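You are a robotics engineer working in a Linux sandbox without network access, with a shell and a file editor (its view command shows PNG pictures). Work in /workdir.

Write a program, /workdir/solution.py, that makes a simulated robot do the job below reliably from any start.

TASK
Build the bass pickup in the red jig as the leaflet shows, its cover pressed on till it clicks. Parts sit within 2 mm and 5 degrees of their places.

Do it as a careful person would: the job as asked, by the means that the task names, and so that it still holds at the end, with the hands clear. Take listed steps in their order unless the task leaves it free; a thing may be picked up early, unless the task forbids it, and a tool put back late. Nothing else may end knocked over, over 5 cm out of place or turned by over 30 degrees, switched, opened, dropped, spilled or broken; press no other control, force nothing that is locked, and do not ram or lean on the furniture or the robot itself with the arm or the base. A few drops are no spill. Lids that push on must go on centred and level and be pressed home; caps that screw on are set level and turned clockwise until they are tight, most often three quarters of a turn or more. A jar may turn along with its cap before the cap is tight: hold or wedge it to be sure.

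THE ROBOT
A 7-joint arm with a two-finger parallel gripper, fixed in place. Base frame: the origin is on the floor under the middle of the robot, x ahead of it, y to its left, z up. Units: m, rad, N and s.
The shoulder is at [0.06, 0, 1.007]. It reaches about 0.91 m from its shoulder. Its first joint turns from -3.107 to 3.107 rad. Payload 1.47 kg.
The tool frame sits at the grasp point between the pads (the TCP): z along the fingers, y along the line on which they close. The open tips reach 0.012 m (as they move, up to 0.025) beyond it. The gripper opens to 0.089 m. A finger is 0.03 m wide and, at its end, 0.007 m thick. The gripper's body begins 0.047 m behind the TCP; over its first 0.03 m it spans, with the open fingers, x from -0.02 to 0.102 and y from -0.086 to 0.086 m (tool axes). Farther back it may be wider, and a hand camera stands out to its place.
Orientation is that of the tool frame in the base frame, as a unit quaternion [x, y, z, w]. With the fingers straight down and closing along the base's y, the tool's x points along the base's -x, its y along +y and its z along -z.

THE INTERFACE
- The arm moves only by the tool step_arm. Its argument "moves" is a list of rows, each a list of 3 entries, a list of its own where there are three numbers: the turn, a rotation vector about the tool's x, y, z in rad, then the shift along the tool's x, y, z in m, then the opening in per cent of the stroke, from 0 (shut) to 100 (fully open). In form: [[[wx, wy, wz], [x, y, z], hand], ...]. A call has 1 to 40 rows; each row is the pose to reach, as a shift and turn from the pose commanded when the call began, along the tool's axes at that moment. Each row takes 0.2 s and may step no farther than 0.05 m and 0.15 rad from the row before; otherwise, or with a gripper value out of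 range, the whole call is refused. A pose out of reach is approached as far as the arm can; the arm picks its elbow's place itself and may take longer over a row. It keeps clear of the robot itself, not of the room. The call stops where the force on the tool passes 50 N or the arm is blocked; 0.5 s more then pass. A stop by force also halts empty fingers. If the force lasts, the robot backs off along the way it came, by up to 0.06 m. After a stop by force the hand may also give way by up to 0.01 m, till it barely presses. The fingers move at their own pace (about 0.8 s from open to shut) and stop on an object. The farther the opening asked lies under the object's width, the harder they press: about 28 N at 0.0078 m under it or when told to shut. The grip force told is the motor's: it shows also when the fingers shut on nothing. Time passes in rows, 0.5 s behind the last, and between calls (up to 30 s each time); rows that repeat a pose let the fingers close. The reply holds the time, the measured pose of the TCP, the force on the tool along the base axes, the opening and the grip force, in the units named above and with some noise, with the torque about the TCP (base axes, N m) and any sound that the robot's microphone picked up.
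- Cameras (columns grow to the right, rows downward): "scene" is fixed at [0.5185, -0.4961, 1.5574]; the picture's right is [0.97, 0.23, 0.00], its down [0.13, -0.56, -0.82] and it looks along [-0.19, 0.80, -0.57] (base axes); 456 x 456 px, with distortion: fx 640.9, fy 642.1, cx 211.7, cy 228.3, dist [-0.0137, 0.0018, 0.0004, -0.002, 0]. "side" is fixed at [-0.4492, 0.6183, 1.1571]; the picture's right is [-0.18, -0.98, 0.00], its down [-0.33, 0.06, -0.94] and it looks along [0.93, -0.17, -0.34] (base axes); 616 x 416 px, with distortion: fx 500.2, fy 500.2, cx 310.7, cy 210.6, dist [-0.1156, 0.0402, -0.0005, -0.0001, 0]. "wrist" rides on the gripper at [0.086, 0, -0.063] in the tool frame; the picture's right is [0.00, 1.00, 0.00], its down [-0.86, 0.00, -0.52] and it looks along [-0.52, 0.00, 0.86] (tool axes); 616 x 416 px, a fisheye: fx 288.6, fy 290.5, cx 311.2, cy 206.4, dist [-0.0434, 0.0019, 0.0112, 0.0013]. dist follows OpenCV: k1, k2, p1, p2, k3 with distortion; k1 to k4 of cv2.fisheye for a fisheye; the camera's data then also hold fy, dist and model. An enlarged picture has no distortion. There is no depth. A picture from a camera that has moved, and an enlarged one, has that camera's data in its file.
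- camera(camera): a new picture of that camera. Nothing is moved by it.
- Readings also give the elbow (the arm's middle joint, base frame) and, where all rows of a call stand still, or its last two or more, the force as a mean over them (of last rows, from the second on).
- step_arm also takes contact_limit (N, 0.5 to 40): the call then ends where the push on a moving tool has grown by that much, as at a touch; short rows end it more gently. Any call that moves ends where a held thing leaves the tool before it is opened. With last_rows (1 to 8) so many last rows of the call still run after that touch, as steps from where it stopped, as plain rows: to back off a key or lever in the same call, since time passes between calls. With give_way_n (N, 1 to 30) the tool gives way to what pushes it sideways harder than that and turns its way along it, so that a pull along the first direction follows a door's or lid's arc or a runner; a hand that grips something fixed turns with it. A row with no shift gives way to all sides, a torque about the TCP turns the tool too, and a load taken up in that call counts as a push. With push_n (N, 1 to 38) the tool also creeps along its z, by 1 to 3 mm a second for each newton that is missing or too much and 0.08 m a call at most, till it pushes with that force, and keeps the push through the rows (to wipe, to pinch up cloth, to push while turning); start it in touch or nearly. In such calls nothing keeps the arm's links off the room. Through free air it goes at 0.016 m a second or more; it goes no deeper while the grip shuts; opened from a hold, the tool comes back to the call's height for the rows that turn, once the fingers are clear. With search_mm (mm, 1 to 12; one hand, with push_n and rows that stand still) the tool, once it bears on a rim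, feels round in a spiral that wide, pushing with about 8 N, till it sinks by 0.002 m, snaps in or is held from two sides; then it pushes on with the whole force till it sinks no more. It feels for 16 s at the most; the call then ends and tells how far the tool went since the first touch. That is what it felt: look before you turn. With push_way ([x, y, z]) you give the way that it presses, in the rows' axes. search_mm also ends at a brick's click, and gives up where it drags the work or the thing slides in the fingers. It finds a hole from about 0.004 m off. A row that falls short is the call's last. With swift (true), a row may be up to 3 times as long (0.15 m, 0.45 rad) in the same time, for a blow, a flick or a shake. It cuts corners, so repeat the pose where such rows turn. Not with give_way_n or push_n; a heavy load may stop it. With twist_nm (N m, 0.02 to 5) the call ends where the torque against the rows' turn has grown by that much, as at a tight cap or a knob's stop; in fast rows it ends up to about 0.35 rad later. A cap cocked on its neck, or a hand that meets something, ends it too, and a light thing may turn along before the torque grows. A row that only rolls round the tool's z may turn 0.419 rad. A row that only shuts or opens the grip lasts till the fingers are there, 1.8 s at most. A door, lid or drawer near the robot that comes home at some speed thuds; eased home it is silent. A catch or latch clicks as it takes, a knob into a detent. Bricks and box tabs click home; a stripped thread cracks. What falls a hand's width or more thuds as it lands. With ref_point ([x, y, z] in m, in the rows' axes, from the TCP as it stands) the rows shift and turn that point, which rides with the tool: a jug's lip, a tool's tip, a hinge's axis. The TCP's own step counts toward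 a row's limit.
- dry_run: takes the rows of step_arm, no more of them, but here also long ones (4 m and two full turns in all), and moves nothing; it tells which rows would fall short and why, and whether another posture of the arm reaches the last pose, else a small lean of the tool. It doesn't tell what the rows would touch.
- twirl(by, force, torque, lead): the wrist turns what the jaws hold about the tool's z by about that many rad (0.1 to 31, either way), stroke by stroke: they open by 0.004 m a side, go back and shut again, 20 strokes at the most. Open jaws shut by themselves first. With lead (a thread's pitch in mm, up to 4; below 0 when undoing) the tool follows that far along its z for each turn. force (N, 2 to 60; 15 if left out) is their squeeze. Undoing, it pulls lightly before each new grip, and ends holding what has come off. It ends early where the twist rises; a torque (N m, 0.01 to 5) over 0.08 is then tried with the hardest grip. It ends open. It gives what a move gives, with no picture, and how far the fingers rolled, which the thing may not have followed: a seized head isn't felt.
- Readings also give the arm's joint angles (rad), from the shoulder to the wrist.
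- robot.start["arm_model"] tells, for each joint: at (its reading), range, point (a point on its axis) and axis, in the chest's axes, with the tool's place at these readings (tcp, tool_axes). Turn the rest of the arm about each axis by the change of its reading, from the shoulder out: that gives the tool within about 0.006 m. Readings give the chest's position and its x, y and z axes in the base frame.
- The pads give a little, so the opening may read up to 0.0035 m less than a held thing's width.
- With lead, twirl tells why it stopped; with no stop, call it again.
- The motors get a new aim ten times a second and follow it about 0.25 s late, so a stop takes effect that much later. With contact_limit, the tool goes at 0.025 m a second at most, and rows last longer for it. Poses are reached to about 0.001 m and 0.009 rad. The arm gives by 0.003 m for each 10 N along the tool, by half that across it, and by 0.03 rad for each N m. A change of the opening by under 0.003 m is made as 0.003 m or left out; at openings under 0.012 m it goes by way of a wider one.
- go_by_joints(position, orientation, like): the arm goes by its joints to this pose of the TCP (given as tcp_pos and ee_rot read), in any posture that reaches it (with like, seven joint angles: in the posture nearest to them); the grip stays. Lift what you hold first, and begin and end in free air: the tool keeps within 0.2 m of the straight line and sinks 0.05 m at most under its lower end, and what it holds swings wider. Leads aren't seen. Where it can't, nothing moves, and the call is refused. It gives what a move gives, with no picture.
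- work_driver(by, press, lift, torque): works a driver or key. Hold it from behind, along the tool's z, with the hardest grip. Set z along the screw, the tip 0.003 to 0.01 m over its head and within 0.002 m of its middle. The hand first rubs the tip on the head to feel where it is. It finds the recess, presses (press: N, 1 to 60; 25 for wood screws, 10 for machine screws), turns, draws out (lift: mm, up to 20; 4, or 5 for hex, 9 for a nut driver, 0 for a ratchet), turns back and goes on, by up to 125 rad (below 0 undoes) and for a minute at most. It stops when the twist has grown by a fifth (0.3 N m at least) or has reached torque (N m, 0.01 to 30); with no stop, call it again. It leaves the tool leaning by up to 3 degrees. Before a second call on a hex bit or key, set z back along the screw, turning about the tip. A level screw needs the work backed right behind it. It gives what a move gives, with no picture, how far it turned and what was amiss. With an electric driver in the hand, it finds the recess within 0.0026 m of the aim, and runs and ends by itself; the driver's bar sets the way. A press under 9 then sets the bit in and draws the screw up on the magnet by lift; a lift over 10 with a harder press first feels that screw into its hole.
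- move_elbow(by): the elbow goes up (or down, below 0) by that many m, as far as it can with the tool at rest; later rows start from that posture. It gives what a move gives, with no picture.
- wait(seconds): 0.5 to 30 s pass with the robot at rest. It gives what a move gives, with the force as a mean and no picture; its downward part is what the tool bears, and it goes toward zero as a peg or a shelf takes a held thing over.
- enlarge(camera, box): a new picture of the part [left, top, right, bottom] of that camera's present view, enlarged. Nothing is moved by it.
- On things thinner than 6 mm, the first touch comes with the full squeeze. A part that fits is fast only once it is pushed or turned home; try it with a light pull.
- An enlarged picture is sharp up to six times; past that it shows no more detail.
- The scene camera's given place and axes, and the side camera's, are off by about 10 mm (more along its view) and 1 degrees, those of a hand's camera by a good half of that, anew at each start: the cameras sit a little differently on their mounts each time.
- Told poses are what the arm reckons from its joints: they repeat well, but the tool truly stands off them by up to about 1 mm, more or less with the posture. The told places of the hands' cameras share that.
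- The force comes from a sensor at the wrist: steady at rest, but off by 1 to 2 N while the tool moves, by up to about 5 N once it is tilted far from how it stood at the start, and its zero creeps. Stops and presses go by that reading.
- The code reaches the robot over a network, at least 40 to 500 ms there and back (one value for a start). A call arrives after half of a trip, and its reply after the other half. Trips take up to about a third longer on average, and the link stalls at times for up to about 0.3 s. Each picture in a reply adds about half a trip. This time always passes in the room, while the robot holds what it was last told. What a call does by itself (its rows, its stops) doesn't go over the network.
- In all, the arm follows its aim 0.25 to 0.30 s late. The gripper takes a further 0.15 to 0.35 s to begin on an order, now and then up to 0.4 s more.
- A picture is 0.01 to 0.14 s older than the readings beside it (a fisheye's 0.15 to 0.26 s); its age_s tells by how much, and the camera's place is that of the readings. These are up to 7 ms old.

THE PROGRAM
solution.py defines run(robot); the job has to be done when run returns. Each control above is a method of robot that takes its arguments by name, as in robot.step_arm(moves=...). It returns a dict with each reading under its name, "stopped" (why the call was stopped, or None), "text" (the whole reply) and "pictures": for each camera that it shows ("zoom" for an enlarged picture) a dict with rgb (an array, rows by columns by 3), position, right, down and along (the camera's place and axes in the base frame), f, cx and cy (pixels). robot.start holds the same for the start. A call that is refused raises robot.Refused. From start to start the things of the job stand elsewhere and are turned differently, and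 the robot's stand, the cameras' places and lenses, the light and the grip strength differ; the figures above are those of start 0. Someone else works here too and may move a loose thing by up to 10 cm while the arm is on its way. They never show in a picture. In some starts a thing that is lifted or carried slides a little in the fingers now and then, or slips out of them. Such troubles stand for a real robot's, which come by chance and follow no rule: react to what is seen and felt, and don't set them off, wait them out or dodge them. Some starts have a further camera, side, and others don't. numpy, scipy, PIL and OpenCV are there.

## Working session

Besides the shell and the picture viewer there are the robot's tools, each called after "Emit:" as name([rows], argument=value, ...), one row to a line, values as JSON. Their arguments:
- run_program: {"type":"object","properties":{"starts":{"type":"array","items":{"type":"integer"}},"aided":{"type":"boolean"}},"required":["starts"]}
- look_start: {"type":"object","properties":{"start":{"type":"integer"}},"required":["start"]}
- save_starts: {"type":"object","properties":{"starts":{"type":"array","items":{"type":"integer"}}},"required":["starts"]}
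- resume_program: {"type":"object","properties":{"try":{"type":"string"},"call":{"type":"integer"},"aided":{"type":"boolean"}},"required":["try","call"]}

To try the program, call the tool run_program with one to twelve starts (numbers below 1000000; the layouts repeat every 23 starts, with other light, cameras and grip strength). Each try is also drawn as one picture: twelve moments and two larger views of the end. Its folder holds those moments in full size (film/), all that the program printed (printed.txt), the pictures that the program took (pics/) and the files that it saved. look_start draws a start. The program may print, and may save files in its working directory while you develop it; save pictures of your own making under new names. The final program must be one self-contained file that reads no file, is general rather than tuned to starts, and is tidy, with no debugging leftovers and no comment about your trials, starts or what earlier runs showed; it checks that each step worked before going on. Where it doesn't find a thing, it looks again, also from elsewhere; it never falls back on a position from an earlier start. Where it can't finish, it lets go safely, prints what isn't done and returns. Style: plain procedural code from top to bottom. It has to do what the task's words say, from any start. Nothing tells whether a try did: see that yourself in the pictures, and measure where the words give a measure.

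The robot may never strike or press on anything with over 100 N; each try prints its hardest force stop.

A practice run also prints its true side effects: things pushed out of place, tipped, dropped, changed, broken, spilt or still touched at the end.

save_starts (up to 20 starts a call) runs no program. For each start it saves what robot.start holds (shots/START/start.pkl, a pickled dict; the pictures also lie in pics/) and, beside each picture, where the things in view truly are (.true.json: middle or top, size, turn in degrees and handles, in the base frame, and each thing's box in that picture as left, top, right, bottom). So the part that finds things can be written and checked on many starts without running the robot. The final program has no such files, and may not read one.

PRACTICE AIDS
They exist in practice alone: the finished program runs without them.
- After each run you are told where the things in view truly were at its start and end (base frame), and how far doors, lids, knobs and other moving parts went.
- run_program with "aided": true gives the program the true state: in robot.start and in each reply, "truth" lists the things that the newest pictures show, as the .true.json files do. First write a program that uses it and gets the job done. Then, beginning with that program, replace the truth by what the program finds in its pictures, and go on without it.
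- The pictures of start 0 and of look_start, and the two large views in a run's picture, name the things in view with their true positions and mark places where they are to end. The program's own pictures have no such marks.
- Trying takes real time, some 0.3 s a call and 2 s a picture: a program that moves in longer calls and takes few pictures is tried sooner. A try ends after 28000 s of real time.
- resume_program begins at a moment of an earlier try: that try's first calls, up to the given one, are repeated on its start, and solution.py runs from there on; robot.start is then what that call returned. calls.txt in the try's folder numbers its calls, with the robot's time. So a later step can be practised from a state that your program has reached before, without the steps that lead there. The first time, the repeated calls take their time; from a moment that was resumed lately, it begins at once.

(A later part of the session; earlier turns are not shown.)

```bash
cd /workdir; cat src/h_do.py src/z_main.py
```

```text
# ---------------------------------------------------------------- moving over the bench

def carried_boxes(tool):
    held = state["held"]
    load = boxes_of(held["kind"], tool @ held["hold"])[:1] if held else []
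    return hand_boxes(tool, max(state["gap"], state["opening"])) + load


def raised(tool, height):
    """The pose, lifted if need be, so that the hand and its load stay this high over the jig."""
    return shifted(tool, UP * max(0.0, state["jig"][2, 3] + height - lowest(carried_boxes(tool))))


def check_load():
    held = state["held"]
    if held and state["gap"] < max(MM, held["width"] - 0.005):
        state["held"] = None
        raise Mishap("the %s is not in the fingers" % held["kind"])


def travel(robot, goal):
    """Takes the hand to a pose by a way over the parts and clear of the leaflet, and lets it come to rest."""
    start = state["aim"]
    for height in (0.036, 0.07, 0.11, 0.16):
        way = [raised(pose, height) for pose in [start] + line(start, goal, 0.04)]
        if all(gaps(carried_boxes(pose), [sheet]).min() > 0.01 for pose in way[1:-1] for sheet in state["leaflet"]):
            break
    way = [start] + [shifted(start, UP * 0.006)] * bool(state["held"]) + way + [goal]
    rows = [row for a, b in zip(way, way[1:]) if np.abs(a - b).max() > 1e-4 for row in line(a, b, 0.049)]
    if not follow(robot, rows + [goal] * 2):
        print("travel stopped", state["reply"]["text"].split("\n")[-1])  #D
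        check_load()
        move(robot, raised(state["aim"], 0.1))
        if not (go_by_joints(robot, raised(goal, 0.09)) and move(robot, goal, rest=2)):
            check_load()
            raise Mishap("the arm did not get where it should")
    check_load()


def straighten_arm(robot, point):
    """Undoes the elbow's drift to one side, on the way toward a point."""
    if abs(state["joints"][2]) > 0.6:
        high = raised(state["aim"], 0.11)
        move(robot, high)
        between = apply(state["kit"], (apply(inverse(state["kit"]), point)[0] / 2, -0.05, 0.15))
        go_by_joints(robot, tool_pose(between, np.clip(tool_angles(high)[0], -2.5, 2.5)))


def let_go(robot):
    """Opens the fingers a little and draws them back from the part."""
    state["opening"], state["held"] = state["gap"] + RELEASE + 0.4 * MM, None
    start = state["aim"]
    follow(robot, [start] * 3 + [shifted(start, approach(start) * lift) for lift in (0.004, 0.012, 0.025, 0.04)] + [shifted(start, approach(start) * 0.04)] * 2)


# ---------------------------------------------------------------- looking for the parts

def viewpoints(point, distance, headings):
    """Reachable poses from which the camera looks down on a point."""
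    for heading, lean in headings:
        toward = azimuth(point) + heading * DEG
        pose = looking_pose(point, distance, heading * DEG, 20 * DEG, lean * DEG * np.array([np.sin(toward), -np.cos(toward), 0]))
        pose = raised(pose, 0.036)
        clear = all(gaps(hand_boxes(pose, STROKE), [sheet]).min() > 0.015 for sheet in state["leaflet"])
        if clear and np.linalg.norm((apply(pose, (0, 0, -0.3)) - SHOULDER)[:2]) > 0.2 and joint_angles(pose) is not None:
            yield pose


def missing(kind):
    return COUNTS[kind] - sum(thing["kind"] == kind for thing in state["built"])


def survey(robot, wide=False):
    """Looks over the whole kit and lists the loose parts. The wide look covers more, and from the other side."""
    state["opening"] = STROKE
    views = []
    headings = [(-70, 14), (-40, 14), (-110, 14), (-20, 20), (0, 28), (-150, 14), (70, 14)]
    headings = [(-heading if wide else heading, lean) for heading, lean in headings]
    columns, rows = ((-0.3, -0.13, 0.04, 0.21, 0.38), (0.08, -0.16)) if wide else ((-0.2, -0.04, 0.12, 0.28), (0.04, -0.12))
    for index, x in enumerate(columns):
        for y in rows[::(-1) ** index]:
            point = apply(state["kit"], (x, y, -0.01))
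            pose = next(viewpoints(point, 0.27, headings), None)
            if pose is not None:
                straighten_arm(robot, point)
                travel(robot, pose)
                views.append(take_view(robot, apply(state["kit"], [(x + 0.14 * a, y + 0.14 * b, -0.01) for a, b in CORNERS])))
    state["leaflet"] = state["leaflet"] or find_leaflet(views)
    if track_jig(views, []) is None:
        jig, support = max((fit_jig_alone(view, state["jig"][2, 3]) for view in views), key=lambda fit: fit[1])
        if support < 0.4:
            raise Mishap("the jig was not seen")
        turned = wrap(2 * (yaw_of(jig) - yaw_of(state["jig"]))) / 2
        place_jig(level_pose(np.r_[jig[:2, 3], state["jig"][2, 3]], yaw_of(state["jig"]) + turned))
    area = state["kit"] @ pose_of((0.04, -0.02, 0)), 0.4 + 0.1 * wide, 0.22 + 0.04 * wide
    state["things"] = []
    for kind in COLOURS:
        if missing(kind):
            state["things"] += detect(kind, missing(kind), views, area, state["things"])
    for thing in state["things"]:  #D
        print("  ", thing["kind"], (apply(inverse(state["jig"]), centre_of(thing)) / MM).round(1), "up %.2f merit %.2f" % (thing["pose"][2, 2], thing["merit"]))  #D


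def inspect(robot, kind, point):
    """Looks at one part from close by and from three sides, and lists it as a loose part."""
    state["opening"] = STROKE
    reach = half_sizes(kind).max() + 0.03
    poses = list(viewpoints(point, 0.17, [(heading, lean) for lean in (0, 14, 28) for heading in range(-150, 151, 30)]))
    views, eyes = [], [state["aim"] @ state["mount"]]
    for count in range(3):
        if poses:
            apart = [min(np.linalg.norm((pose @ state["mount"] - eye)[:3, 3]) for eye in eyes[count > 0:]) for pose in poses]
            turning = [abs(tool_angles(pose)[0] - tool_angles(state["aim"])[0]) for pose in poses]
            pose = poses.pop(int(np.argmax(np.minimum(apart, 0.09) * count - 0.01 * np.array(turning))))
            travel(robot, pose)
            eyes.append(pose @ state["mount"])
            views.append(take_view(robot, point + reach * np.array([(a, b, 0) for a, b in CORNERS])))
    area = level_pose(np.r_[point[:2], state["jig"][2, 3]], 0), reach + 0.02, reach + 0.02
    found = detect(kind, 1, views, area, state["things"]) if views else []
    if not found:
        raise Mishap("the %s is not where it was expected" % kind)
    print("inspected", kind, (apply(inverse(state["jig"]), centre_of(found[0])) / MM).round(1), "up", found[0]["pose"][2, :3].round(2), "merit %.2f" % found[0]["merit"], "off", ((centre_of(found[0]) - point) / MM).round(1))  #D
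    state["things"].append(dict(found[0], inspected=True))


# ---------------------------------------------------------------- taking and placing parts

def corners_of(kind, pose, margin=0.0):
    half = half_sizes(kind) + margin
    return apply(pose, [middle_of(kind) + half * (a, b, c) for a, b in CORNERS for c in (-1, 1)])


def others_than(thing):
    return [other for other in state["things"] if other is not thing]


def plain(thing):
    """Whether a part's pose is known well enough to plan a grip on it."""
    return thing.get("inspected") or (abs(thing["pose"][2, 2]) > 0.995 and thing["merit"] > 0.6)


def choose(robot, kind, seat):
    """The plan for the part of this kind that is easiest to take; doubtful parts are first looked at closely."""
    while True:
        best = None
        things = [thing for thing in state["things"] if thing["kind"] == kind]
        for thing in sorted(things, key=lambda thing: (not upright(thing), not plain(thing), -thing["merit"])):
            if not plain(thing):
                state["things"] = others_than(thing)
                inspect(robot, kind, centre_of(thing))
                break
            plan = plan_grip(thing, seat, others_than(thing))
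            if plan and (best is None or plan["cost"] < best["cost"]):
                best = plan
            if best and best["cost"] < 15:
                return best
        else:
            return best


def pick(robot, plan):
    """Looks at a part from close by, corrects the grip to where it lies, and shuts the fingers on it."""
    thing, kind = plan["thing"], plan["thing"]["kind"]
    straighten_arm(robot, centre_of(thing))
    state["opening"] = plan["opening"]
    back = approach(plan["tool"])
    travel(robot, shifted(plan["tool"], back * 0.035))
    view = take_view(robot, corners_of(kind, thing["pose"], 0.012))
    screens = state["leaflet"] + thing_boxes(others_than(thing) + state["built"]) + fixed_boxes()[1:]
    slack = (3, 3, 0.4, 0.3, 0.3, 0.01 if kind == "pole" and upright(thing) else 3)
    pose, support = fit_shape(kind, thing["pose"], [view], slack, screens=screens)
    match = colour_match(kind, pose, [view], screens)[0]
    change = pose @ inverse(thing["pose"])
    print("pick", kind, plan.get("info"), "cost %.1f floor %.1f" % (plan["cost"], plan["floor"] / MM), "support %.2f match %.2f" % (support, match),  #D
          "moved", ((apply(change, centre_of(thing)) - centre_of(thing)) / MM).round(1), (turn_vector(change[:3, :3]) / DEG).round(1))  #D
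    if support < 0.4 or match < 0.1:
        raise Mishap("the %s is no longer where it was seen" % kind)
    thing["pose"], tool = pose, change @ plan["tool"]
    sink = tip_reach(plan["width"]) - tip_reach(plan["opening"]) + 0.002 if plan["to_floor"] else 0.0
    rows = [shifted(tool, back * height) for height in np.r_[0.025, 0.016, np.arange(0.012, 0.0041, -0.002), np.arange(0.003, -sink - 1e-4, -0.001)]]
    reached = follow(robot, rows + rows[-1:], contact_limit=3)
    short = (state["tool"][:3, 3] - tool[:3, 3]) @ back
    if not reached and short > 0.002:
        print("short", short / MM, state["reply"]["text"].split("\n")[-1])  #D
        move(robot, shifted(tool, back * 0.03))
        raise Mishap("the fingers met something on their way to the %s" % kind)
    state["opening"] = 0.0
    follow(robot, [state["aim"]] * 3)
    hold = inverse(state["tool"]) @ pose
    hold = shifted(hold, (0, -apply(hold, middle_of(kind))[1], 0))
    state.update(things=others_than(thing), held={"kind": kind, "hold": hold, "width": plan["width"]})
    print("  closed: short %.1f gap %.1f of %.1f" % (short / MM, state["gap"] / MM, plan["width"] / MM), "force", state["reply"]["force"], state["reply"]["finger_force"])  #D
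    check_load()


def look_at_hold(view):
    """Refits how the held part sits between the pads, where it may have slid or swung."""
    held, tool = state["held"], view["tool"]
    kind, prior = held["kind"], tool @ held["hold"]
    spin = 0.01 if kind == "pole" and abs(held["hold"][2, 2]) > 0.9 else 0.7
    pose, support = fit_shape(kind, prior, [view], (1.5, 0.5, 0.8, 0.5, 4, spin), axes=tool[:3, :3])
    pads = pose_of((0, 0, tip_reach(held["width"]) - 0.003))
    if support < 0.7 or np.abs(corners_of(kind, pose) - corners_of(kind, prior)).max() > 0.002:
        for x, z, pitch in [(x, z, pitch) for x in (0, -4, 4) for z in (0, 3, 6) for pitch in (0, -9, 9)]:
            start = tool @ pads @ pose_of(MM * np.array([x, 0, z]), turn((0, pitch * DEG, 0))) @ inverse(pads) @ held["hold"]
            fit = fit_shape(kind, start, [view], (2, 0.5, 2, 3, 8, spin), axes=tool[:3, :3])
            if fit[1] > support + 0.03:
                pose, support = fit
    change = inverse(tool) @ pose @ inverse(held["hold"])  #D
    print("  hold support %.2f" % support, "shift", ((apply(inverse(tool) @ pose, middle_of(held["kind"])) - apply(held["hold"], middle_of(held["kind"]))) / MM).round(1), (turn_vector(change[:3, :3]) / DEG).round(1))  #D
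    if support > 0.35:
        held["hold"] = inverse(tool) @ pose


def look_at_seat(view, kind, seat, screens):
    """Where a view shows a seat to be: by the jig, and more exactly by the baseplate or a pole's coil."""
    jig = track_jig([view], screens)
    if jig is None:
        raise Mishap("the jig is no longer where it was")
    change, pose = jig @ inverse(state["jig"]), seat_pose(seat)
    bases = [thing for thing in state["built"] if thing["kind"] == ("coil" if kind == "pole" else "baseplate")]
    if bases:
        base = min(bases, key=lambda thing: np.linalg.norm(centre_of(thing) - pose[:3, 3]))
        screens = screens + thing_boxes([thing for thing in state["built"] if thing is not base]) + boxes_of("jig", jig)[1:]
        seen, support = fit_shape(base["kind"], change @ base["pose"], [view], (0.6, 0.6, 0.1, 0.1, 0.1, 0.6), (1.5, 1, 0.7, 0.4, 0.4), screens)
        print("  base", base["kind"], "support %.2f" % support, (apply(inverse(change @ base["pose"]), seen[:3, 3]) / MM).round(1), "%.1f" % (wrap(yaw_of(seen) - yaw_of(base["pose"])) / DEG))  #D
        if support > 0.55:
            change = seen @ inverse(base["pose"])
    return change @ pose


def look_at_part(robot, kind, seat):
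    """How far a new picture shows a part to be beside and over its seat, or None if it shows none there."""
    view = take_view(robot, corners_of("baseplate", state["jig"], 0.015))
    home = look_at_seat(view, kind, seat, boxes_of(kind, seat_pose(seat)))
    screens = boxes_of("jig", state["jig"])[1:] + thing_boxes(state["built"]) * (kind != "cover")
    slack = (0.5, 0.5, 3, 0.3, 0.3, 0.01) if kind == "pole" else (0.7, 1.5, 2, 2, 2, 2)
    fits = [fit_shape(kind, shifted(home, UP * height), [view], slack, screens=screens, axes=home[:3, :3]) for height in (0, 0.003)]
    pose, support = max(fits, key=lambda fit: fit[1])
    off = corners_of(kind, pose) - corners_of(kind, home)
    match = colour_match(kind, pose, [view], screens)[0]
    print("  seated support %.2f match %.2f" % (support, match), "side %.1f z %.1f..%.1f" % (np.abs(off[:, :2]).max() / MM, off[:, 2].min() / MM, off[:, 2].max() / MM))  #D
    return (np.abs(off[:, :2]).max(), off[:, 2].max()) if support > 0.45 and match > 0.15 else None


def sits(kind, offset):
    return offset is not None and offset[0] < 0.002 and offset[1] < (0.006 if kind == "cover" else 0.0017)


def touch_top(robot, kind, seat, limit):
    """Sets the shut fingers on the middle of a part in its seat. Returns the tool pose for a part that is home."""
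    home = seat_pose(seat)
    top = apply(home, 2 * middle_of(kind))
    headings = [wrap(yaw_of(home) + flip - azimuth(top)) for flip in (0, np.pi)]
    tool = tool_pose(top + UP * tip_reach(0), min(headings, key=lambda heading: abs(heading - tool_angles(state["aim"])[0])))
    state["opening"] = 0.0
    travel(robot, shifted(tool, UP * 0.016))
    if follow(robot, [shifted(tool, UP * height) for height in MM * np.r_[12, 9, 7, np.arange(5, -4, -1), -3]], contact_limit=limit):
        move(robot, shifted(tool, UP * 0.03))
        raise Mishap("the %s was not felt in its seat" % kind)
    return tool


def rub_in(robot, kind, seat):
    """Rubs a part that hangs on a rim round with light fingertips, so that it drops in."""
    tool = touch_top(robot, kind, seat, 1.5)
    start = state["aim"]
    print("  rub from %.1f" % ((start[2, 3] - tool[2, 3]) / MM))  #D
    angles = np.arange(0, 4.5 * np.pi, 0.55)
    rows = [shifted(start, min(0.0004 * angle, 0.0018) * np.array([np.cos(angle), np.sin(angle), 0])) for angle in angles]
    follow(robot, rows + [start] * 2, push_n=2.5)
    print("  rub to %.1f" % ((state["tool"][2, 3] - tool[2, 3]) / MM), state["reply"]["force"])  #D
    move(robot, shifted(tool, UP * 0.01))
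    state["opening"] = 0.04
    move(robot, shifted(tool, UP * 0.04), rest=3)


def lower_into(robot, seat):
    """Aligns the held part with its seat by eye and lowers it. True if it went in, None if it cannot from this grip."""
    held = state["held"]
    kind, entry = held["kind"], GUIDES[held["kind"]] * MM
    seating = fit_in(kind, seat_pose(seat), held["hold"], held["width"], state["things"], 2.5)
    if seating is None:
        return None
    travel(robot, shifted(seating["pose"], UP * (entry + 0.006)) @ inverse(held["hold"]))
    view = take_view(robot, np.r_[corners_of("baseplate", state["jig"], 0.008), corners_of(kind, state["tool"] @ held["hold"], 0.004)])
    look_at_hold(view)
    target = look_at_seat(view, kind, seat, boxes_of(kind, view["tool"] @ held["hold"]))
    seating = fit_in(kind, target, held["hold"], held["width"], state["things"], 2.5)
    if seating is None:
        return None
    home, lift = seating["pose"] @ inverse(held["hold"]), seating["lift"]
    move(robot, shifted(home, UP * (entry + 0.003)), 0.01, rest=1)
    print("  over", ((state["tool"][:3, 3] - home[:3, 3]) / MM).round(1), "lift", lift / MM)  #D
    heights = np.r_[entry + MM * np.arange(2, -2.1, -1), np.arange(entry - 0.004, -0.003, -0.002)]
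    end = lift if lift else -0.002
    follow(robot, [shifted(home, UP * height) for height in np.r_[heights[heights > end], end, end]], contact_limit=3)
    print("  down", ((state["tool"][:3, 3] - home[:3, 3]) / MM).round(1), state["reply"]["force"], bool(state["reply"]["stopped"]))  #D
    check_load()
    touched = state["tool"][2, 3] - home[2, 3]
    allowed = {"pole": 0.014, "cover": 0.006, "coil": max(lift + 0.0015, 0.004)}.get(kind, min(lift + 0.0013, 0.0022))
    if touched > allowed and state["reply"]["stopped"]:
        push_down(robot, 3, search_mm=2.5)
        print("  search", ((state["tool"][:3, 3] - home[:3, 3]) / MM).round(1), state["reply"]["force"], "t %.1f" % (_LOG[-1][2]["t"] - _LOG[-2][2]["t"]), state["reply"]["text"].split("\n")[-1][:40])  #D
        check_load()
    return bool(state["tool"][2, 3] - home[2, 3] < (allowed if entry > 0.004 else entry + 0.002))


def insert(robot, seat):
    """Puts the held part into its seat and checks that it sits there. If it will not go in, it stays in the hand."""
    kind = state["held"]["kind"]
    for _ in range(3):
        result = lower_into(robot, seat)
        if result is not False:
            break
    if not result:
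        return
    let_go(robot)
    offset = look_at_part(robot, kind, seat)
    for _ in range(2):
        if offset is not None and not sits(kind, offset) and offset[0] < 0.003 and offset[1] < 0.007:
            rub_in(robot, kind, seat)
            offset = look_at_part(robot, kind, seat)
    if sits(kind, offset):
        state["built"].append({"kind": kind, "pose": seat_pose(seat)})
    else:
        inspect(robot, kind, apply(seat_pose(seat), middle_of(kind)))


def adopt(kind, seat):
    """Counts a part that is found lying in its seat as built in."""
    home = seat_pose(seat)
    for thing in state["things"]:
        if thing["kind"] == kind and upright(thing):
            off = centre_of(thing) - apply(home, middle_of(kind))
            askew = abs(thing["pose"][:3, 0] @ home[:3, 1]) * (kind != "pole")
            rise = corners_of(kind, thing["pose"])[:, 2].max() - corners_of(kind, home)[:, 2].max()
            if askew < 0.03 and sits(kind, (np.linalg.norm(off[:2]), rise)):
                state["things"] = others_than(thing)
                state["built"].append({"kind": kind, "pose": home})
                return True
    return False


def set_down(robot):
    """Sets the held part down on a free spot, and returns where its middle is."""
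    held = state["held"]
    for looked in (False, True):
        tool = plan_rest(held)
        if tool is None:
            raise Trouble("there is no free spot for the %s" % held["kind"])
        travel(robot, shifted(tool, UP * (0.008 if looked else 0.02)))
        if not looked:
            look_at_hold(take_view(robot, corners_of(held["kind"], state["tool"] @ held["hold"], 0.01)))
    move(robot, shifted(tool, -UP * 0.004), 0.001, contact_limit=2)
    print("set down", held["kind"], (apply(inverse(state["jig"]), apply(state["tool"] @ held["hold"], middle_of(held["kind"]))) / MM).round(1), "up", (state["tool"] @ held["hold"])[2, :3].round(2), "dz %.1f" % ((state["tool"][2, 3] - tool[2, 3]) / MM), state["reply"]["force"])  #D
    check_load()
    centre = apply(state["tool"] @ held["hold"], middle_of(held["kind"]))
    let_go(robot)
    return centre


def build_in(robot, kind, seat):
    """One step of the leaflet. A part that lies badly is first set down elsewhere and taken again."""
    done, mishaps = len(state["built"]), 0
    for _ in range(12):
        try:
            if state["stale"] and not state["held"]:
                survey(robot, wide=state["stale"] > 1)
                state["stale"] = 0
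            if not state["held"] and not adopt(kind, seat):
                plan = choose(robot, kind, seat_pose(seat))
                if plan is None:
                    raise Mishap("no %s was found that can be taken" % kind)
                pick(robot, plan)
                if plan["direct"]:
                    insert(robot, seat)
            if state["held"]:
                inspect(robot, kind, set_down(robot))
        except Mishap as mishap:
            print("Trying again:", mishap)
            mishaps += 1
            state["stale"] = 1 + (mishaps % 2 == 0)
        if len(state["built"]) > done:
            return
    raise Trouble("the %s could not be put in" % kind)


def press_cover(robot):
    """Presses on the cover's middle with shut fingers till it clicks."""
    kind, seat = STEPS[-1]
    tool = touch_top(robot, kind, seat, 2.5)
    print("touch %.1f" % ((state["tool"][2, 3] - tool[2, 3]) / MM))  #D
    for force in (20, 28, 36):
        push_down(robot, force, 12)
        print("press", force, "%.1f" % ((state["tool"][2, 3] - tool[2, 3]) / MM), state["reply"]["force"], state["reply"]["text"].split("\n")[13:])  #D
        if "snap" in state["reply"]["text"]:
            break
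    move(robot, shifted(tool, UP * 0.008))
    move(robot, shifted(tool, -UP * 0.003), 0.001, contact_limit=2.5)
    print("touch %.1f" % ((state["tool"][2, 3] - tool[2, 3]) / MM))  #D
    move(robot, shifted(tool, UP * 0.04), rest=2)
    look_at_part(robot, kind, seat)


def run(robot):
    begin(robot)
    resume(robot)  #D
    try:
        if "jig" not in state:  #D
            calibrate(robot, find_jig(robot))
        for kind, seat in STEPS[len(state["built"]):]:
            snapshot()  #D
            if len(state["built"]) >= LAST: return  #D
            build_in(robot, kind, seat)
        snapshot()  #D
        press_cover(robot)
    except Trouble as trouble:
        print("Not done:", trouble)
```

```bash
cd /workdir; cat src/d_fit.py src/e_jig.py
```

```text
# ---------------------------------------------------------------- fitting shapes to edges

def outline(half_length, half_width, radius, spacing=2.0):
    """Points (mm) round a rounded rectangle, with their outward normals."""
    points, normals = [], []
    halves = np.array([half_length, half_width])
    for quarter, corner in enumerate([(1, 1), (-1, 1), (-1, -1), (1, -1)]):
        normal = np.array([np.cos(quarter * np.pi / 2), np.sin(quarter * np.pi / 2)]).round()
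        along = np.array([-normal[1], normal[0]])
        straight = np.abs(along) @ halves - radius
        count = int(np.ceil(straight / spacing * (2 if straight < 15 else 1))) if straight > 1 else 0
        for t in (np.arange(count) + 0.5) / max(count, 1) * 2 - 1:
            points.append(normal * halves + along * t * straight)
            normals.append(normal)
        count = int(np.clip(np.ceil(radius * 1.2), 2, 7)) if radius else 0
        for angle in (quarter + (np.arange(count) + 0.5) / max(count, 1)) * np.pi / 2:
            normals.append(np.array([np.cos(angle), np.sin(angle)]))
            points.append(corner * (halves - radius) + radius * normals[-1])
    return np.c_[points, np.zeros(len(points))], np.c_[normals, np.zeros(len(points))]


def rims(kind):
    """The level edges of a shape: points (m), the normals of their side faces, and +1 on top or -1 below."""
    if kind not in state["rims"]:
        parts = []
        for x, y, half_length, half_width, radius, bottom, top in SHAPES[kind]:
            points, normals = outline(half_length, half_width, radius)
            parts += [(points + (x, y, z), normals, np.full(len(points), side)) for z, side in ((top, 1), (bottom, -1))]
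        for x, y, radius in HOLES.get(kind, []):
            points, normals = outline(radius, radius, radius)
            parts.append((points + (x, y, SHAPES[kind][0][6]), -normals, np.ones(len(points))))
        points, normals, sides = (np.concatenate(column) for column in zip(*parts))
        state["rims"][kind] = points * MM, normals, sides
    return state["rims"][kind]


def boxes_of(kind, pose, shrink=0.0):
    """A shape's prisms as boxes (pose of the middle, half sizes); rounded ones may be shrunk to lie inside."""
    return [(pose @ pose_of(MM * np.array([x, y, (bottom + top) / 2])),
             MM * np.array([half_length - shrink * radius, half_width - shrink * radius, (top - bottom) / 2]))
            for x, y, half_length, half_width, radius, bottom, top in SHAPES[kind]]


def finger_boxes(tool, gap, margin=0.0, stroke=0.0):
    """Boxes round the fingers and their links, as they sweep from this gap to one wider by the stroke."""
    tip = tip_reach(gap)
    boxes = []
    for inner, outer, top, bottom, half_width in ((0, 7, 40, 0, 15), (7, 14, 34, 16, 15), (2, 23, 50, 32, 17), (2, 36, 85, 48, 19)):
        outer += stroke / MM / 2
        for side in (-1, 1):
            middle = (0, side * (gap / 2 + MM * (inner + outer) / 2), tip - MM * (top + bottom) / 2)
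            boxes.append((tool @ pose_of(middle), MM * np.array([half_width, (outer - inner) / 2, (top - bottom) / 2]) + margin))
    return boxes


def hand_boxes(tool, gap, stroke=0.0):
    """Boxes round the fingers, the gripper's body, the wrist and the camera."""
    parts = (((0, 0, -63), (22, 55, 17)), ((0, 0, -200), (45, 60, 122)), ((62, 0, -80), (43, 32, 34)))
    return finger_boxes(tool, gap, stroke=stroke) + [(tool @ pose_of(MM * np.array(at)), MM * np.array(half)) for at, half in parts]


def hidden(eye, points, boxes):
    """Which points a box hides from the eye."""
    poses, halves = np.array([box[0] for box in boxes]), np.array([box[1] for box in boxes])[:, None]
    origin = np.einsum("bij,bi->bj", poses[:, :3, :3], eye - poses[:, :3, 3])[:, None]
    rays = (points - eye) @ poses[:, :3, :3] + 1e-12
    first, second = (-halves - origin) / rays, (halves - origin) / rays
    enter, leave = np.minimum(first, second).max(-1), np.maximum(first, second).min(-1)
    return np.any((enter < leave) & (leave > 0) & (enter < 1 - 0.5 * MM / np.linalg.norm(points - eye, axis=1)), axis=0)


def visible_edges(kind, pose, view, screens):
    """Points and directions, in the shape's own frame, of the edges that show in a view."""
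    eye = apply(inverse(pose), view["camera"][:3, 3])
    points, normals, sides = rims(kind)
    sight = unit(eye - points)
    facing = np.maximum(np.sum(sight * normals, 1), sight[:, 2] * sides) > 0.08
    points, directions = [points[facing]], [np.cross(UP, normals[facing])]
    for x, y, half_length, _, radius, bottom, top in SHAPES[kind]:
        if radius == half_length and radius != 3.9:
            flank = unit(np.cross(UP, eye - MM * np.array([x, y, 0]))) * radius
            heights = np.linspace(bottom + 1.5, top - 1.5, 8)
            points.append(MM * np.array([(x, y, z) + side * flank for z in heights for side in (-1, 1)]))
            directions.append(np.tile(UP, (16, 1)))
    points, directions = np.concatenate(points), np.concatenate(directions)
    placed = apply(pose, points)
    boxes = boxes_of(kind, pose, 0.3) + finger_boxes(view["tool"], view["gap"], 0.3 * MM) + list(screens)
    keep = in_picture(view, project(view, placed)) & ~hidden(view["camera"][:3, 3], placed, boxes)
    return points[keep], directions[keep]


def find_edges(view, points, directions, reach):
    """Looks across each projected edge for a colour step: where it is, the way across, its offset and strength."""
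    pixels = project(view, points)
    along = unit(project(view, points + 0.1 * MM * directions) - pixels)
    across = along[:, ::-1] * (1, -1)
    step = max(0.5, reach / 8)
    offsets = np.arange(-np.ceil(2 * reach / step) - 3, np.ceil(2 * reach / step) + 4) * step
    track = pixels[:, None] + across[:, None] * offsets[:, None]
    profile = sum(sample(view["image"], track + k * along[:, None], cv2.BORDER_REPLICATE) for k in (-1.2, 0, 1.2)) / 3
    slope = np.linalg.norm(gaussian_filter1d(profile, 1.4, axis=1, order=1), axis=2) / 0.5
    strength = slope / (profile.mean((1, 2))[:, None] + 25)
    peaks = (slope[:, 1:-1] >= slope[:, :-2]) & (slope[:, 1:-1] > slope[:, 2:])
    merit = peaks * np.sqrt(strength[:, 1:-1]) * np.exp(-0.5 * (offsets[1:-1] / reach) ** 2)
    rows, best = np.arange(len(points)), merit.argmax(1) + 1
    before, peak, after = slope[rows, best - 1], slope[rows, best], slope[rows, best + 1]
    offset = offsets[best] + step * np.clip(0.5 * (before - after) / np.minimum(before - 2 * peak + after, -1e-6), -1, 1)
    return pixels + across * offset[:, None], across, offset, np.clip((strength[rows, best] - 0.015) / 0.06, 0, 1)


def fit_shape(kind, pose, views, slack, reaches=(3.0, 2.0, 1.2, 0.7, 0.4), screens=(), axes=np.eye(3), prior=None):
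    """Fits a shape's pose to the edges in some views.

    slack says how far the pose is thought to be from the prior, along (mm) and about (degrees) the given axes.
    reaches are the distances (mm) within which edges are sought, round by round.
    Returns the pose and the share of its edges that were found.
    """
    prior = pose if prior is None else prior
    middle = MM * UP * (SHAPES[kind][0][5] + SHAPES[kind][0][6]) / 2
    stiffness = np.kron(np.eye(2), axes.T) / (np.array(slack) * np.repeat([MM, DEG], 3))[:, None]
    support = 0.0
    for reach in reaches:
        jacobians, offsets, weights, scales = [], [], [], []
        centre = apply(pose, middle)
        for view in views:
            points, directions = visible_edges(kind, pose, view, screens)
            if len(points) < 6:
                continue
            points = apply(pose, points)
            sight = points - view["camera"][:3, 3]
            depth = sight @ view["camera"][:3, 2]
            scale = max(1.2, reach * MM * view["focal"][0] / depth.mean())
            _, across, offset, weight = find_edges(view, points, directions @ pose[:3, :3].T, scale)
            sideways = across @ view["camera"][:3, :2].T
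            gradient = (sideways - np.outer(np.sum(sideways * sight, 1) / depth, view["camera"][:3, 2]))
            gradient *= view["focal"][0] / depth[:, None]
            jacobians.append(np.c_[gradient, np.cross(points - centre, gradient)])
            offsets.append(offset)
            weights.append(weight)
            scales.append(np.full(len(points), scale))
        if not jacobians:
            return pose, 0.0
        jacobian, offset, weight, scale = (np.concatenate(column) for column in (jacobians, offsets, weights, scales))
        away = np.r_[centre - apply(prior, middle), turn_vector(pose[:3, :3] @ prior[:3, :3].T)]
        change = np.zeros(6)
        for _ in range(4):
            robust = weight / (1 + ((offset - jacobian @ change) / (0.5 * scale)) ** 2) / np.maximum(1.5, 0.6 * scale) ** 2
            change = np.linalg.solve((jacobian.T * robust) @ jacobian + stiffness.T @ stiffness,
                                     jacobian.T @ (robust * offset) - stiffness.T @ stiffness @ away)
        support = float(np.mean(weight * np.exp(-0.5 * ((offset - jacobian @ change) / scale * 1.3) ** 2)))
        rotation = turn(change[3:]) @ pose[:3, :3]
        pose = pose_of(centre + change[:3] - rotation @ middle, rotation)
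    return pose, support


# ---------------------------------------------------------------- the jig and the camera's mount

def spot_jig(view, height):
    """The rough pose of a red slab of the jig's size that lies on light wood, and how well it matches."""
    step = 2 * MM
    grid = plane_grid(pose_of((0.2, 0.1, height)), 0.85, 0.95, step)
    red, green, blue = np.moveaxis(sample(view["image"], project(view, grid)) + 3, -1, 0)
    reddish = cv2.morphologyEx(np.uint8((red > 1.45 * green) & (red > 1.45 * blue) & (green < 1.45 * blue)),
                               cv2.MORPH_OPEN, np.ones((3, 3)))
    woody = (red > 0.95 * green) & (red < 1.5 * green) & (green > 1.18 * blue)
    best, best_merit = None, 0.3
    for contour in cv2.findContours(reddish, cv2.RETR_EXTERNAL, cv2.CHAIN_APPROX_SIMPLE)[0]:
        (u, v), size, angle = cv2.minAreaRect(contour)
        misfit = np.abs(np.log(np.maximum(sorted(size), 1) * step / (0.092, 0.150))).sum()
        place = grid[0, 0] + (u * step, v * step, 0)
        if misfit > 1.0 or np.linalg.norm(place - SHOULDER) > 0.85:
            continue
        inside = cv2.fillConvexPoly(np.zeros_like(reddish), cv2.convexHull(contour), 1)
        ring = cv2.dilate(inside, np.ones((21, 21))) > cv2.dilate(inside, np.ones((7, 7)))
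        merit = woody[ring].mean() * (1 - 0.5 * misfit)
        if merit > best_merit:
            yaw = angle * DEG + (np.pi / 2 if size[0] < size[1] else 0)
            best, best_merit = level_pose(place, yaw), merit
    return best, best_merit


def look_from_above(robot, point):
    """Takes the hand high over a point and returns the wide picture of its camera."""
    for heading in (150, -150, 100, -100):
        if go_by_joints(robot, looking_pose(point, 0.37, heading * DEG, 31 * DEG)):
            take_readings(robot.wait(seconds=0.5), 0.4)
            return make_view(robot.camera(camera="wrist")["pictures"]["wrist"])
    return None


def find_jig(robot):
    """Spots the jig in the first pictures, or else by looking round, and confirms it from above."""
    spotted = [spot_jig(make_view(picture), USUAL_JIG_HEIGHT) for picture in robot.start["pictures"].values()]
    spotted = [(pose[:3, 3], merit) for pose, merit in spotted if pose is not None]
    votes = [sum(merit for other, merit in spotted if np.linalg.norm(other - place) < 0.1) + own for place, own in spotted]
    places = [spotted[index][0] for index in np.argsort(votes)[::-1]]
    places += [(0.06 + 0.55 * np.cos(a), 0.55 * np.sin(a), USUAL_JIG_HEIGHT) for a in DEG * np.array([40, 0, 80, -40, -80])]
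    for place in places:
        for _ in range(2):
            view = look_from_above(robot, np.array(place))
            jig = spot_jig(view, USUAL_JIG_HEIGHT)[0] if view else None
            if jig is None:
                break
            if np.linalg.norm(jig[:3, 3] - place) < 0.12:
                return jig
            place = jig[:3, 3]
    raise Trouble("the red jig was not found")


def fit_jig_alone(view, height):
    """The jig's pose as one view shows it, whatever the error of the camera's place."""
    rough = spot_jig(view, height)[0]
    if rough is None:
        return None, 0.0
    sight = unit(rough[:3, 3] - view["camera"][:3, 3])
    fits = [fit_shape("jig", shifted(rough, sight * far), [view], (20, 20, 20, 1.5, 1.5, 5), (5, 4, 3, 2, 1.2, 0.7, 0.4, 0.4))
            for far in (-0.03, -0.015, 0, 0.015, 0.03)]
    return max(fits, key=lambda fit: fit[1])


def feel_jig_top(robot, jig):
    """The height of the jig's top, by a light touch of the fingertips in its middle."""
    state["opening"] = 0.014
    above = jig[:3, 3] + UP * (tip_reach(0.014) + 0.035)
    heading = tool_angles(state["aim"])[0]
    move(robot, tool_pose(above, heading))
    for depth, stride in ((0.07, 0.004), (0.006, 0.001)):
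        if move(robot, shifted(state["aim"], -UP * depth), stride, contact_limit=2.5):
            raise Trouble("the jig's top was not felt")
        height = state["tool"][2, 3] - tip_reach(state["gap"])
        move(robot, shifted(state["aim"], UP * 0.003))
    state["opening"] = STROKE
    move(robot, shifted(state["aim"], UP * 0.05))
    return height


def sight_jig(view, jig):
    """Where the jig's edges are in a view, or None if it does not show well."""
    seen, support = fit_jig_alone(view, jig[2, 3])
    if support < 0.4:
        return None
    seen = seen if seen[:3, 0] @ jig[:3, 0] > 0 else seen @ level_pose(0, np.pi)
    points, directions = visible_edges("jig", seen, view, ())
    pixels, across, _, weight = find_edges(view, apply(seen, points), directions @ seen[:3, :3].T, 1.5)
    weight *= np.select([points[:, 2] > 2 * MM, np.abs(points[:, 2] + 2 * MM) < 1.5 * MM], [1.0, 0.5], 0.0)
    return {"view": view, "points": points, "pixels": pixels, "across": across * weight[:, None], "place": seen[:3, 3]}


def fit_mount(sightings, jig):
    """The camera's mount and the jig's pose on which all sightings agree; the jig's height stays as given."""
    def unpack(x):
        return pose_of(CAMERA_PLACE + x[:3], turn(x[3:6]) @ CAMERA_AXES), level_pose((x[6], x[7], jig[2, 3]), x[8])

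    def misfits(x):
        mount, pose = unpack(x)
        pixels = [project(dict(one["view"], camera=one["view"]["tool"] @ mount), apply(pose, one["points"])) for one in sightings]
        return np.concatenate([np.sum((there - one["pixels"]) * one["across"], 1) for there, one in zip(pixels, sightings)])

    result = least_squares(misfits, np.r_[np.zeros(6), jig[:2, 3], yaw_of(jig)], loss="soft_l1", f_scale=0.7, x_scale=0.001)
    if np.median(np.abs(result.fun)) > 1.5:
        raise Trouble("the views of the jig do not agree")
    return unpack(result.x)


def calibrate(robot, jig):
    """Finds the jig exactly and how the hand's camera sits on its mount, from views round the jig and a touch on it."""
    corners = MM * np.array([(a * 90, b * 60, 0) for a, b in CORNERS])
    sightings = []
    for heading, distance, aside in ((150, 0.26, 0.09), (90, 0.17, 0), (30, 0.24, -0.09), (-30, 0.17, 0),
                                     (-90, 0.26, 0.09), (-90, 0.26, -0.09), (-150, 0.17, 0)):
        pose = looking_pose(jig[:3, 3], distance, heading * DEG) @ pose_of((0, aside, 0))
        if joint_angles(pose) is not None and move(robot, pose, rest=2):
            sightings.append(sight_jig(take_view(robot, apply(jig, corners)), jig))
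    sightings = [one for one in sightings if one]
    if len(sightings) < 3:
        raise Trouble("the jig was not seen clearly")
    jig[:3, 3] = np.mean([one["place"] for one in sightings], axis=0)
    jig[2, 3] = feel_jig_top(robot, jig)
    state["mount"], jig = fit_mount(sightings, jig)
    state["jig"] = jig if jig[:2, 1] @ (jig[:2, 3] - SHOULDER[:2]) > 0 else jig @ level_pose(0, np.pi)
    state["kit"] = state["jig"]
    measure_wood([one["view"] for one in sightings])


def track_jig(views, screens):
    """Follows the jig, which slides on the board when it is pushed, and all that is in it. Returns its pose as seen."""
    jig, screens = state["jig"], screens + thing_boxes(state["built"])
    seen, support = fit_shape("jig", jig, views, (3, 3, 0.4, 0.2, 0.2, 2), screens=screens)
    for x, y, yaw in [(0, 0, 0)] + [(5 * a, 5 * b, 2 * c) for a, b in CORNERS for c in (-1, 1)]:
        if support < 0.7:
            start = jig @ level_pose(MM * np.array([x, y, 0]), yaw * DEG)
            fit = fit_shape("jig", start, views, (6, 6, 0.4, 0.2, 0.2, 4), (5, 4, 3, 2, 1.2, 0.7, 0.4), screens)
            seen, support = max((seen, support), fit, key=lambda fit: fit[1])
    print("  jig support %.2f" % support, (apply(inverse(jig), seen[:3, 3]) / MM).round(1), "%.1f" % (wrap(yaw_of(seen) - yaw_of(jig)) / DEG))  #D
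    if support < 0.5:
        return None
    place_jig(level_pose(np.r_[seen[:2, 3], jig[2, 3]], yaw_of(seen)))
    return seen


def place_jig(jig):
    change = jig @ inverse(state["jig"])
    state.update(jig=jig, built=[dict(thing, pose=change @ thing["pose"]) for thing in state["built"]])


def begin(robot):
    model = robot.start["arm_model"]
    state.clear()
    state.update(arm={key: np.array(value) for key, value in model.items()}, chest=robot.start["chest position"],
                 mount=pose_of(CAMERA_PLACE, CAMERA_AXES), lens=make_view(robot.start["pictures"]["wrist"]),
                 opening=STROKE, rims={}, built=[], things=[], leaflet=[], held=None, stale=1)
    state["arm"]["axis"] = unit(state["arm"]["axis"])
    take_readings(robot.start)
```

```bash
cd /workdir; cat src/f_find.py
```

```text
# ---------------------------------------------------------------- finding the parts

def middle_of(kind):
    return MM * UP * (SHAPES[kind][0][5] + SHAPES[kind][0][6]) / 2


def half_sizes(kind):
    return np.array([SHAPES[kind][0][2] * MM, SHAPES[kind][0][3] * MM, middle_of(kind)[2]])


def centre_of(thing):
    return apply(thing["pose"], middle_of(thing["kind"]))


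def fixed_boxes():
    """The table, the kit's board and the jig."""
    slab = state["jig"] @ pose_of(-6 * MM * UP), MM * np.array([75, 46, 6])
    return boxes_of("table", state["kit"]) + boxes_of("board", state["kit"]) + [slab] + boxes_of("jig", state["jig"])[1:]


def thing_boxes(things):
    return [box for thing in things for box in boxes_of(thing["kind"], thing["pose"])]


def ground(points, boxes):
    """The height of what lies under some points, the boxes being about level."""
    heights = np.full(points.shape[:-1], -np.inf)
    for pose, half in boxes:
        inside = np.all(np.abs(apply(inverse(pose), points)[..., :2]) < half[:2], axis=-1)
        heights = np.maximum(heights, np.where(inside, pose[2, 3] + half[2], -np.inf))
    return np.maximum(heights, state["jig"][2, 3] + SHAPES["table"][0][6] * MM)


def measure_wood(views):
    """The colour of the board round the jig, which serves as the reference for all colours."""
    ring = apply(state["jig"], MM * np.array([[(x, y, -12) for x in range(-90, 91, 10) for y in (-75, -65, 65, 75)]]))
    colours = [sample(view["image"], project(view, ring))[in_picture(view, project(view, ring))] for view in views]
    state["wood"] = np.median(np.concatenate(colours), axis=0)


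def likeness(view, kind):
    """How much each pixel has the colour of a kind of part, from 0 to 1."""
    if kind not in view:
        image = cv2.GaussianBlur(view["image"], (0, 0), 1.0)
        red, green, blue = np.moveaxis(np.log((image + 4) / np.float32(state["wood"] + 4)), -1, 0)
        (warm, warm_spread), (cool, cool_spread), (darkest, brightest) = COLOURS[kind]
        brightness = (red + green + blue) / 3
        outside = np.maximum(0, np.maximum(darkest - brightness, brightness - brightest))
        distance = ((red - green - warm) / warm_spread) ** 2 + ((blue - green - cool) / cool_spread) ** 2 + (outside / 0.1) ** 2
        glare = (image[..., 1] > 240) * (kind in ("baseplate", "pole"))
        view[kind] = np.uint8(255 * np.maximum(1 / (1 + distance ** 2 / 2), glare))
    return view[kind]


def open_pixels(view, boxes):
    """A mask of the pixels that neither the fingers nor these boxes take up."""
    mask = np.full(view["image"].shape[:2], 255, np.uint8)
    lattice = np.stack(np.meshgrid(*[np.linspace(-1, 1, 5)] * 3), -1).reshape(-1, 3)
    for pose, half in finger_boxes(view["tool"], view["gap"], MM) + boxes:
        pixels = project(view, apply(pose, lattice * half))
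        pixels = pixels[np.abs(pixels).max(1) < 9000]
        if len(pixels) > 2:
            cv2.fillConvexPoly(mask, cv2.convexHull(np.int32(pixels.round())), 0)
    return mask


def plan_view(kind, views, masks, grid):
    """A kind's likeness on a level grid, as a mean over the views, and the number of views at each point."""
    total, count = 0.0, 0.0
    for view, mask in zip(views, masks):
        pixels = cv2.resize(np.float32(project(view, grid[1::3, 1::3])), grid.shape[1::-1])
        seen = sample(mask, pixels) / np.float32(255)
        total, count = total + seen * sample(likeness(view, kind), pixels) / np.float32(255), count + seen
    return total / np.maximum(count, 1), count


def find_leaflet(views):
    """A box round the leaflet that leans behind the board, from the white line of its foot."""
    table = state["kit"] @ pose_of((0, 0.18, -0.02))
    grid = plane_grid(table, 0.36, 0.06, MM)
    white = plan_view("pole", views, [open_pixels(view, []) for view in views], grid)[0]
    white = cv2.morphologyEx(np.uint8(white > 0.3), cv2.MORPH_OPEN, np.ones((3, 25)))
    columns = np.nonzero(white.any(0))[0]
    if len(columns) < 150:
        return []
    foot = white.argmax(0)[columns]
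    slope, offset = least_squares(lambda line: line[0] * columns + line[1] - foot, (0, np.median(foot)), loss="cauchy").x
    rows = np.clip(slope * columns + offset + 2, 0, len(white) - 1).astype(int)
    columns = columns[white[rows, columns] > 0]
    runs = np.split(columns, np.nonzero(np.diff(columns) > 30)[0] + 1)
    left, right = max(runs, key=len)[[0, -1]] + (-10, 10)
    middle = MM * np.array([(left + right) / 2 - 360, slope * (left + right) / 2 + offset - 61.5, 0])
    sheet = table @ level_pose(middle, slope) @ pose_of(rotation=turn((-LEAFLET_LEAN, 0, 0)))
    return [(sheet @ pose_of((0, 0.02, 0.17)), np.array([MM * (right - left) / 2, 0.02, 0.17]))]


def stencil(half, round_ends, yaw, step):
    """A filter that answers to a patch of this size and turn that stands out from its surroundings."""
    reach = int((np.hypot(*half[:2]) + 0.005) / step) + 1
    points = plane_grid(level_pose(0, -yaw), (reach + 0.5) * step, (reach + 0.5) * step, step)
    points = np.abs(points + turn(-UP * yaw) @ (step / 2, step / 2, 0))[..., :2]
    radius = half[1] if round_ends else 0
    beyond = points - half[:2] + radius
    distance = np.linalg.norm(np.maximum(beyond, 0), axis=-1) + np.minimum(beyond.max(-1), 0) - radius
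    inside, ring = distance < -0.5 * MM, (distance > 1.5 * MM) & (distance < 5 * MM)
    return np.float32(inside / inside.sum() - 0.8 * ring / ring.sum())


def candidates(kind, posture, views, masks, area):
    """Places (centre, yaw, merit) where a part in this posture shows in the views, the best first."""
    frame, half_length, half_width = area
    half = np.abs(posture) @ half_sizes(kind)
    step = MM if kind == "pole" else 1.5 * MM
    yaws = [0] if half[0] == half[1] else np.arange(0, np.pi, 0.2 if kind == "pole" else 0.087)
    round_ends = kind in ("coil", "pole") and posture[2, 2] > 0.5
    stencils = [stencil(half, round_ends, yaw, step) for yaw in yaws]
    lift = half[2] * (1.5 if kind == "pole" and not round_ends else 2)
    levels = [-0.020, -0.012, -0.004] + [0.002, 0.021] * bool(state["built"])
    found = []
    for level in levels:
        grid = plane_grid(frame @ pose_of(UP * (level + lift)), half_length, half_width, step)
        grid = grid[:grid.shape[0] // 3 * 3, :grid.shape[1] // 3 * 3]
        picture = plan_view(kind, views, masks, grid)[0]
        merits = np.array([cv2.filter2D(picture, -1, one, borderType=cv2.BORDER_CONSTANT) for one in stencils])
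        merit = merits.max(0)
        for row, column in np.argwhere((merit > 0.25) & (merit == cv2.dilate(merit, np.ones((9, 9))))):
            yaw = yaw_of(frame) + yaws[merits[:, row, column].argmax()]
            found.append((grid[row, column] - UP * (lift - half[2]), yaw, merit[row, column]))
    found.sort(key=lambda entry: -entry[2])
    return [entry for index, entry in enumerate(found)
            if all(np.linalg.norm((entry[0] - other[0])[:2]) > max(0.3 * half[0], 0.006) for other in found[:index])]


def resting_poses(kind, posture, centre, yaw):
    """The poses in which a part at about this place can rest on what is known, then some that need another support."""
    half = np.abs(posture) @ half_sizes(kind)
    flat = np.stack(np.meshgrid(*[np.linspace(-h, h, int(h / 0.0015) + 2) for h in half[:2] * 0.95], 0), -1).reshape(-1, 3)
    heights = ground(apply(level_pose(centre, yaw), flat), fixed_boxes() + thing_boxes(state["built"]))
    resting = []
    for x, y in 0.25 * np.minimum(half[:2], 0.02) * np.array([(0, 0)] + CORNERS):
        plane = linprog((x, y, 1), -np.c_[flat[:, :2], np.ones(len(flat))], -heights,
                        bounds=[(-0.55, 0.55), (-0.55, 0.55), (None, None)]).x
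        if all(np.abs((plane - other) * (half[0], half[1], 1)).max() > MM for other in resting):
            resting.append(plane)
    propped = [(0, 0, centre[2] - half[2])]
    if half[0] > half[1]:
        slopes = [(sign * min(0.35, 0.005 / half[0]), 0) for sign in (-1, 1)] + [(0, sign * 0.35) for sign in (-1, 1)]
        propped += [(x, y, heights.min() + abs(x) * half[0] + abs(y) * half[1]) for x, y in slopes[:2 if kind == "pole" else 4]]
    poses = []
    for x_slope, y_slope, height in resting + propped:
        normal = unit(np.array([-x_slope, -y_slope, 1]))
        forward = unit(np.array([1, 0, x_slope]))
        rotation = turn(UP * yaw) @ np.stack([forward, np.cross(normal, forward), normal], 1) @ posture
        place = np.r_[centre[:2], height + half[2] / normal[2]]
        poses.append(pose_of(place - rotation @ middle_of(kind), rotation))
    return poses[:len(resting)], poses[len(resting):]


def colour_match(kind, pose, views, screens):
    """How much a part's upturned face has its colour, as a mean over the views that show it, and their number."""
    half = half_sizes(kind)
    face = np.abs(pose[2, :3]).argmax()
    spread = np.array([0.35, 0.35, 0.8] if kind == "pole" else [0.85, 0.7, 0.7])
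    points = np.stack(np.meshgrid(*[np.linspace(-1, 1, n) for n in (9, 4, 4)]), -1).reshape(-1, 3) * spread * half
    if kind == "pole" and face != 2:
        points = apply(pose, points * UP + middle_of(kind)) + UP * half[0] + np.cross(UP, pose[:3, 2]) * points[:, :1]
    else:
        points[:, face] = np.sign(pose[2, face]) * half[face]
        for x, y, radius in HOLES.get(kind, []) * int(face == 2):
            points = points[np.hypot(points[:, 0] - x * MM, points[:, 1] - y * MM) > (radius + 1) * MM]
        points = apply(pose, points + middle_of(kind))
    total, count = 0.0, 0.0
    for view in views:
        pixels = project(view, points)
        seen = in_picture(view, pixels) & ~hidden(view["camera"][:3, 3], points, finger_boxes(view["tool"], view["gap"]) + screens)
        total += np.sum(sample(likeness(view, kind), pixels[None])[0] * seen) / 255 / len(points)
        count += seen.mean()
    return total / max(count, 0.5), count


def judge(kind, pose, support, views, screens):
    """A fitted part as a thing, with a merit from its edges, its colour and the number of views that show it."""
    match, count = colour_match(kind, pose, views, screens)
    merit = np.sqrt(support) * match ** (1.0 if kind == "pole" else 0.5) * min(1.0, 0.7 + 0.15 * count)
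    return {"kind": kind, "pose": pose, "merit": merit, "views": views, "count": count}


def settle_on(kind, posture, centre, yaw, views, screens):
    """The best fit among the ways in which a part can rest at a place."""
    best = {"merit": 0}
    slack = (6, 6, 0.5, 0.3, 0.3, 1) if kind == "pole" and posture[2, 2] > 0.5 else (6, 6, 0.5, 0.7, 1, 6)
    for starts, doubt, looseness in zip(resting_poses(kind, posture, centre, yaw), (1.0, 0.88), (1, 4)):
        for start in starts if best["merit"] < 0.8 else []:
            fit = fit_shape(kind, start, views, np.array(slack) * looseness, screens=screens, axes=turn(UP * yaw))
            thing = judge(kind, *fit, views, screens)
            if thing["merit"] * doubt > best["merit"]:
                best = dict(thing, merit=thing["merit"] * doubt)
    return best


def detect(kind, wanted, views, area, known):
    """The loose parts of one kind that some views show within an area, besides the known ones."""
    screens = state["leaflet"] + thing_boxes(known + state["built"])
    alike = [thing for thing in state["built"] if thing["kind"] in (kind, "magnet" if kind == "coil" else kind)]
    masked = state["leaflet"] + thing_boxes(known + alike) + boxes_of("jig", state["jig"])[1:]
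    masks = [open_pixels(view, [(pose, half + MM) for pose, half in masked]) for view in views]
    options = []
    for posture in [np.eye(3)] + ([turn(TOPPLED[kind])] if kind in TOPPLED else []):
        for centre, yaw, _ in candidates(kind, posture, views, masks, area)[:wanted + 2 + wanted // 2]:
            showing = [view for view in views if in_picture(view, project(view, centre), -20)]
            options.append(settle_on(kind, posture, centre, yaw, showing, screens))
    chosen = []
    for thing in sorted(options, key=lambda option: -option["merit"]):
        if thing["merit"] > 0.35 and not any(overlap(thing, other) for other in chosen + alike):
            if colour_match(kind, thing["pose"], thing["views"], screens + thing_boxes(chosen))[1] > 0.5 * thing["count"]:
                chosen.append(thing)
    return chosen[:wanted]


def overlap(thing, other):
    """Whether two things take up the same room."""
    return gaps(boxes_of(thing["kind"], thing["pose"], 0.3)[:1], boxes_of(other["kind"], other["pose"], 0.3)[:1]).min() < -1.5 * MM


def gaps(boxes, others):
    """How far apart each pair of boxes is at the least; below zero they overlap."""
    first, second = np.array([box[0] for box in boxes])[:, None], np.array([box[0] for box in others])[None]
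    axes = [np.swapaxes(side[..., :3, :3], -1, -2) for side in np.broadcast_arrays(first, second)]
    crossed = np.cross(axes[0][..., :, None, :], axes[1][..., None, :, :]).reshape(len(boxes), len(others), 9, 3)
    ways = unit(np.concatenate(axes + [crossed + 1e-7 * axes[0][..., :1, :]], axis=2))
    extent = np.abs(ways @ first[..., :3, :3]) @ np.array([box[1] for box in boxes])[:, None, :, None]
    extent += np.abs(ways @ second[..., :3, :3]) @ np.array([box[1] for box in others])[None, :, :, None]
    return (np.abs(ways @ (second - first)[..., :3, 3:]) - extent).max((2, 3))
```

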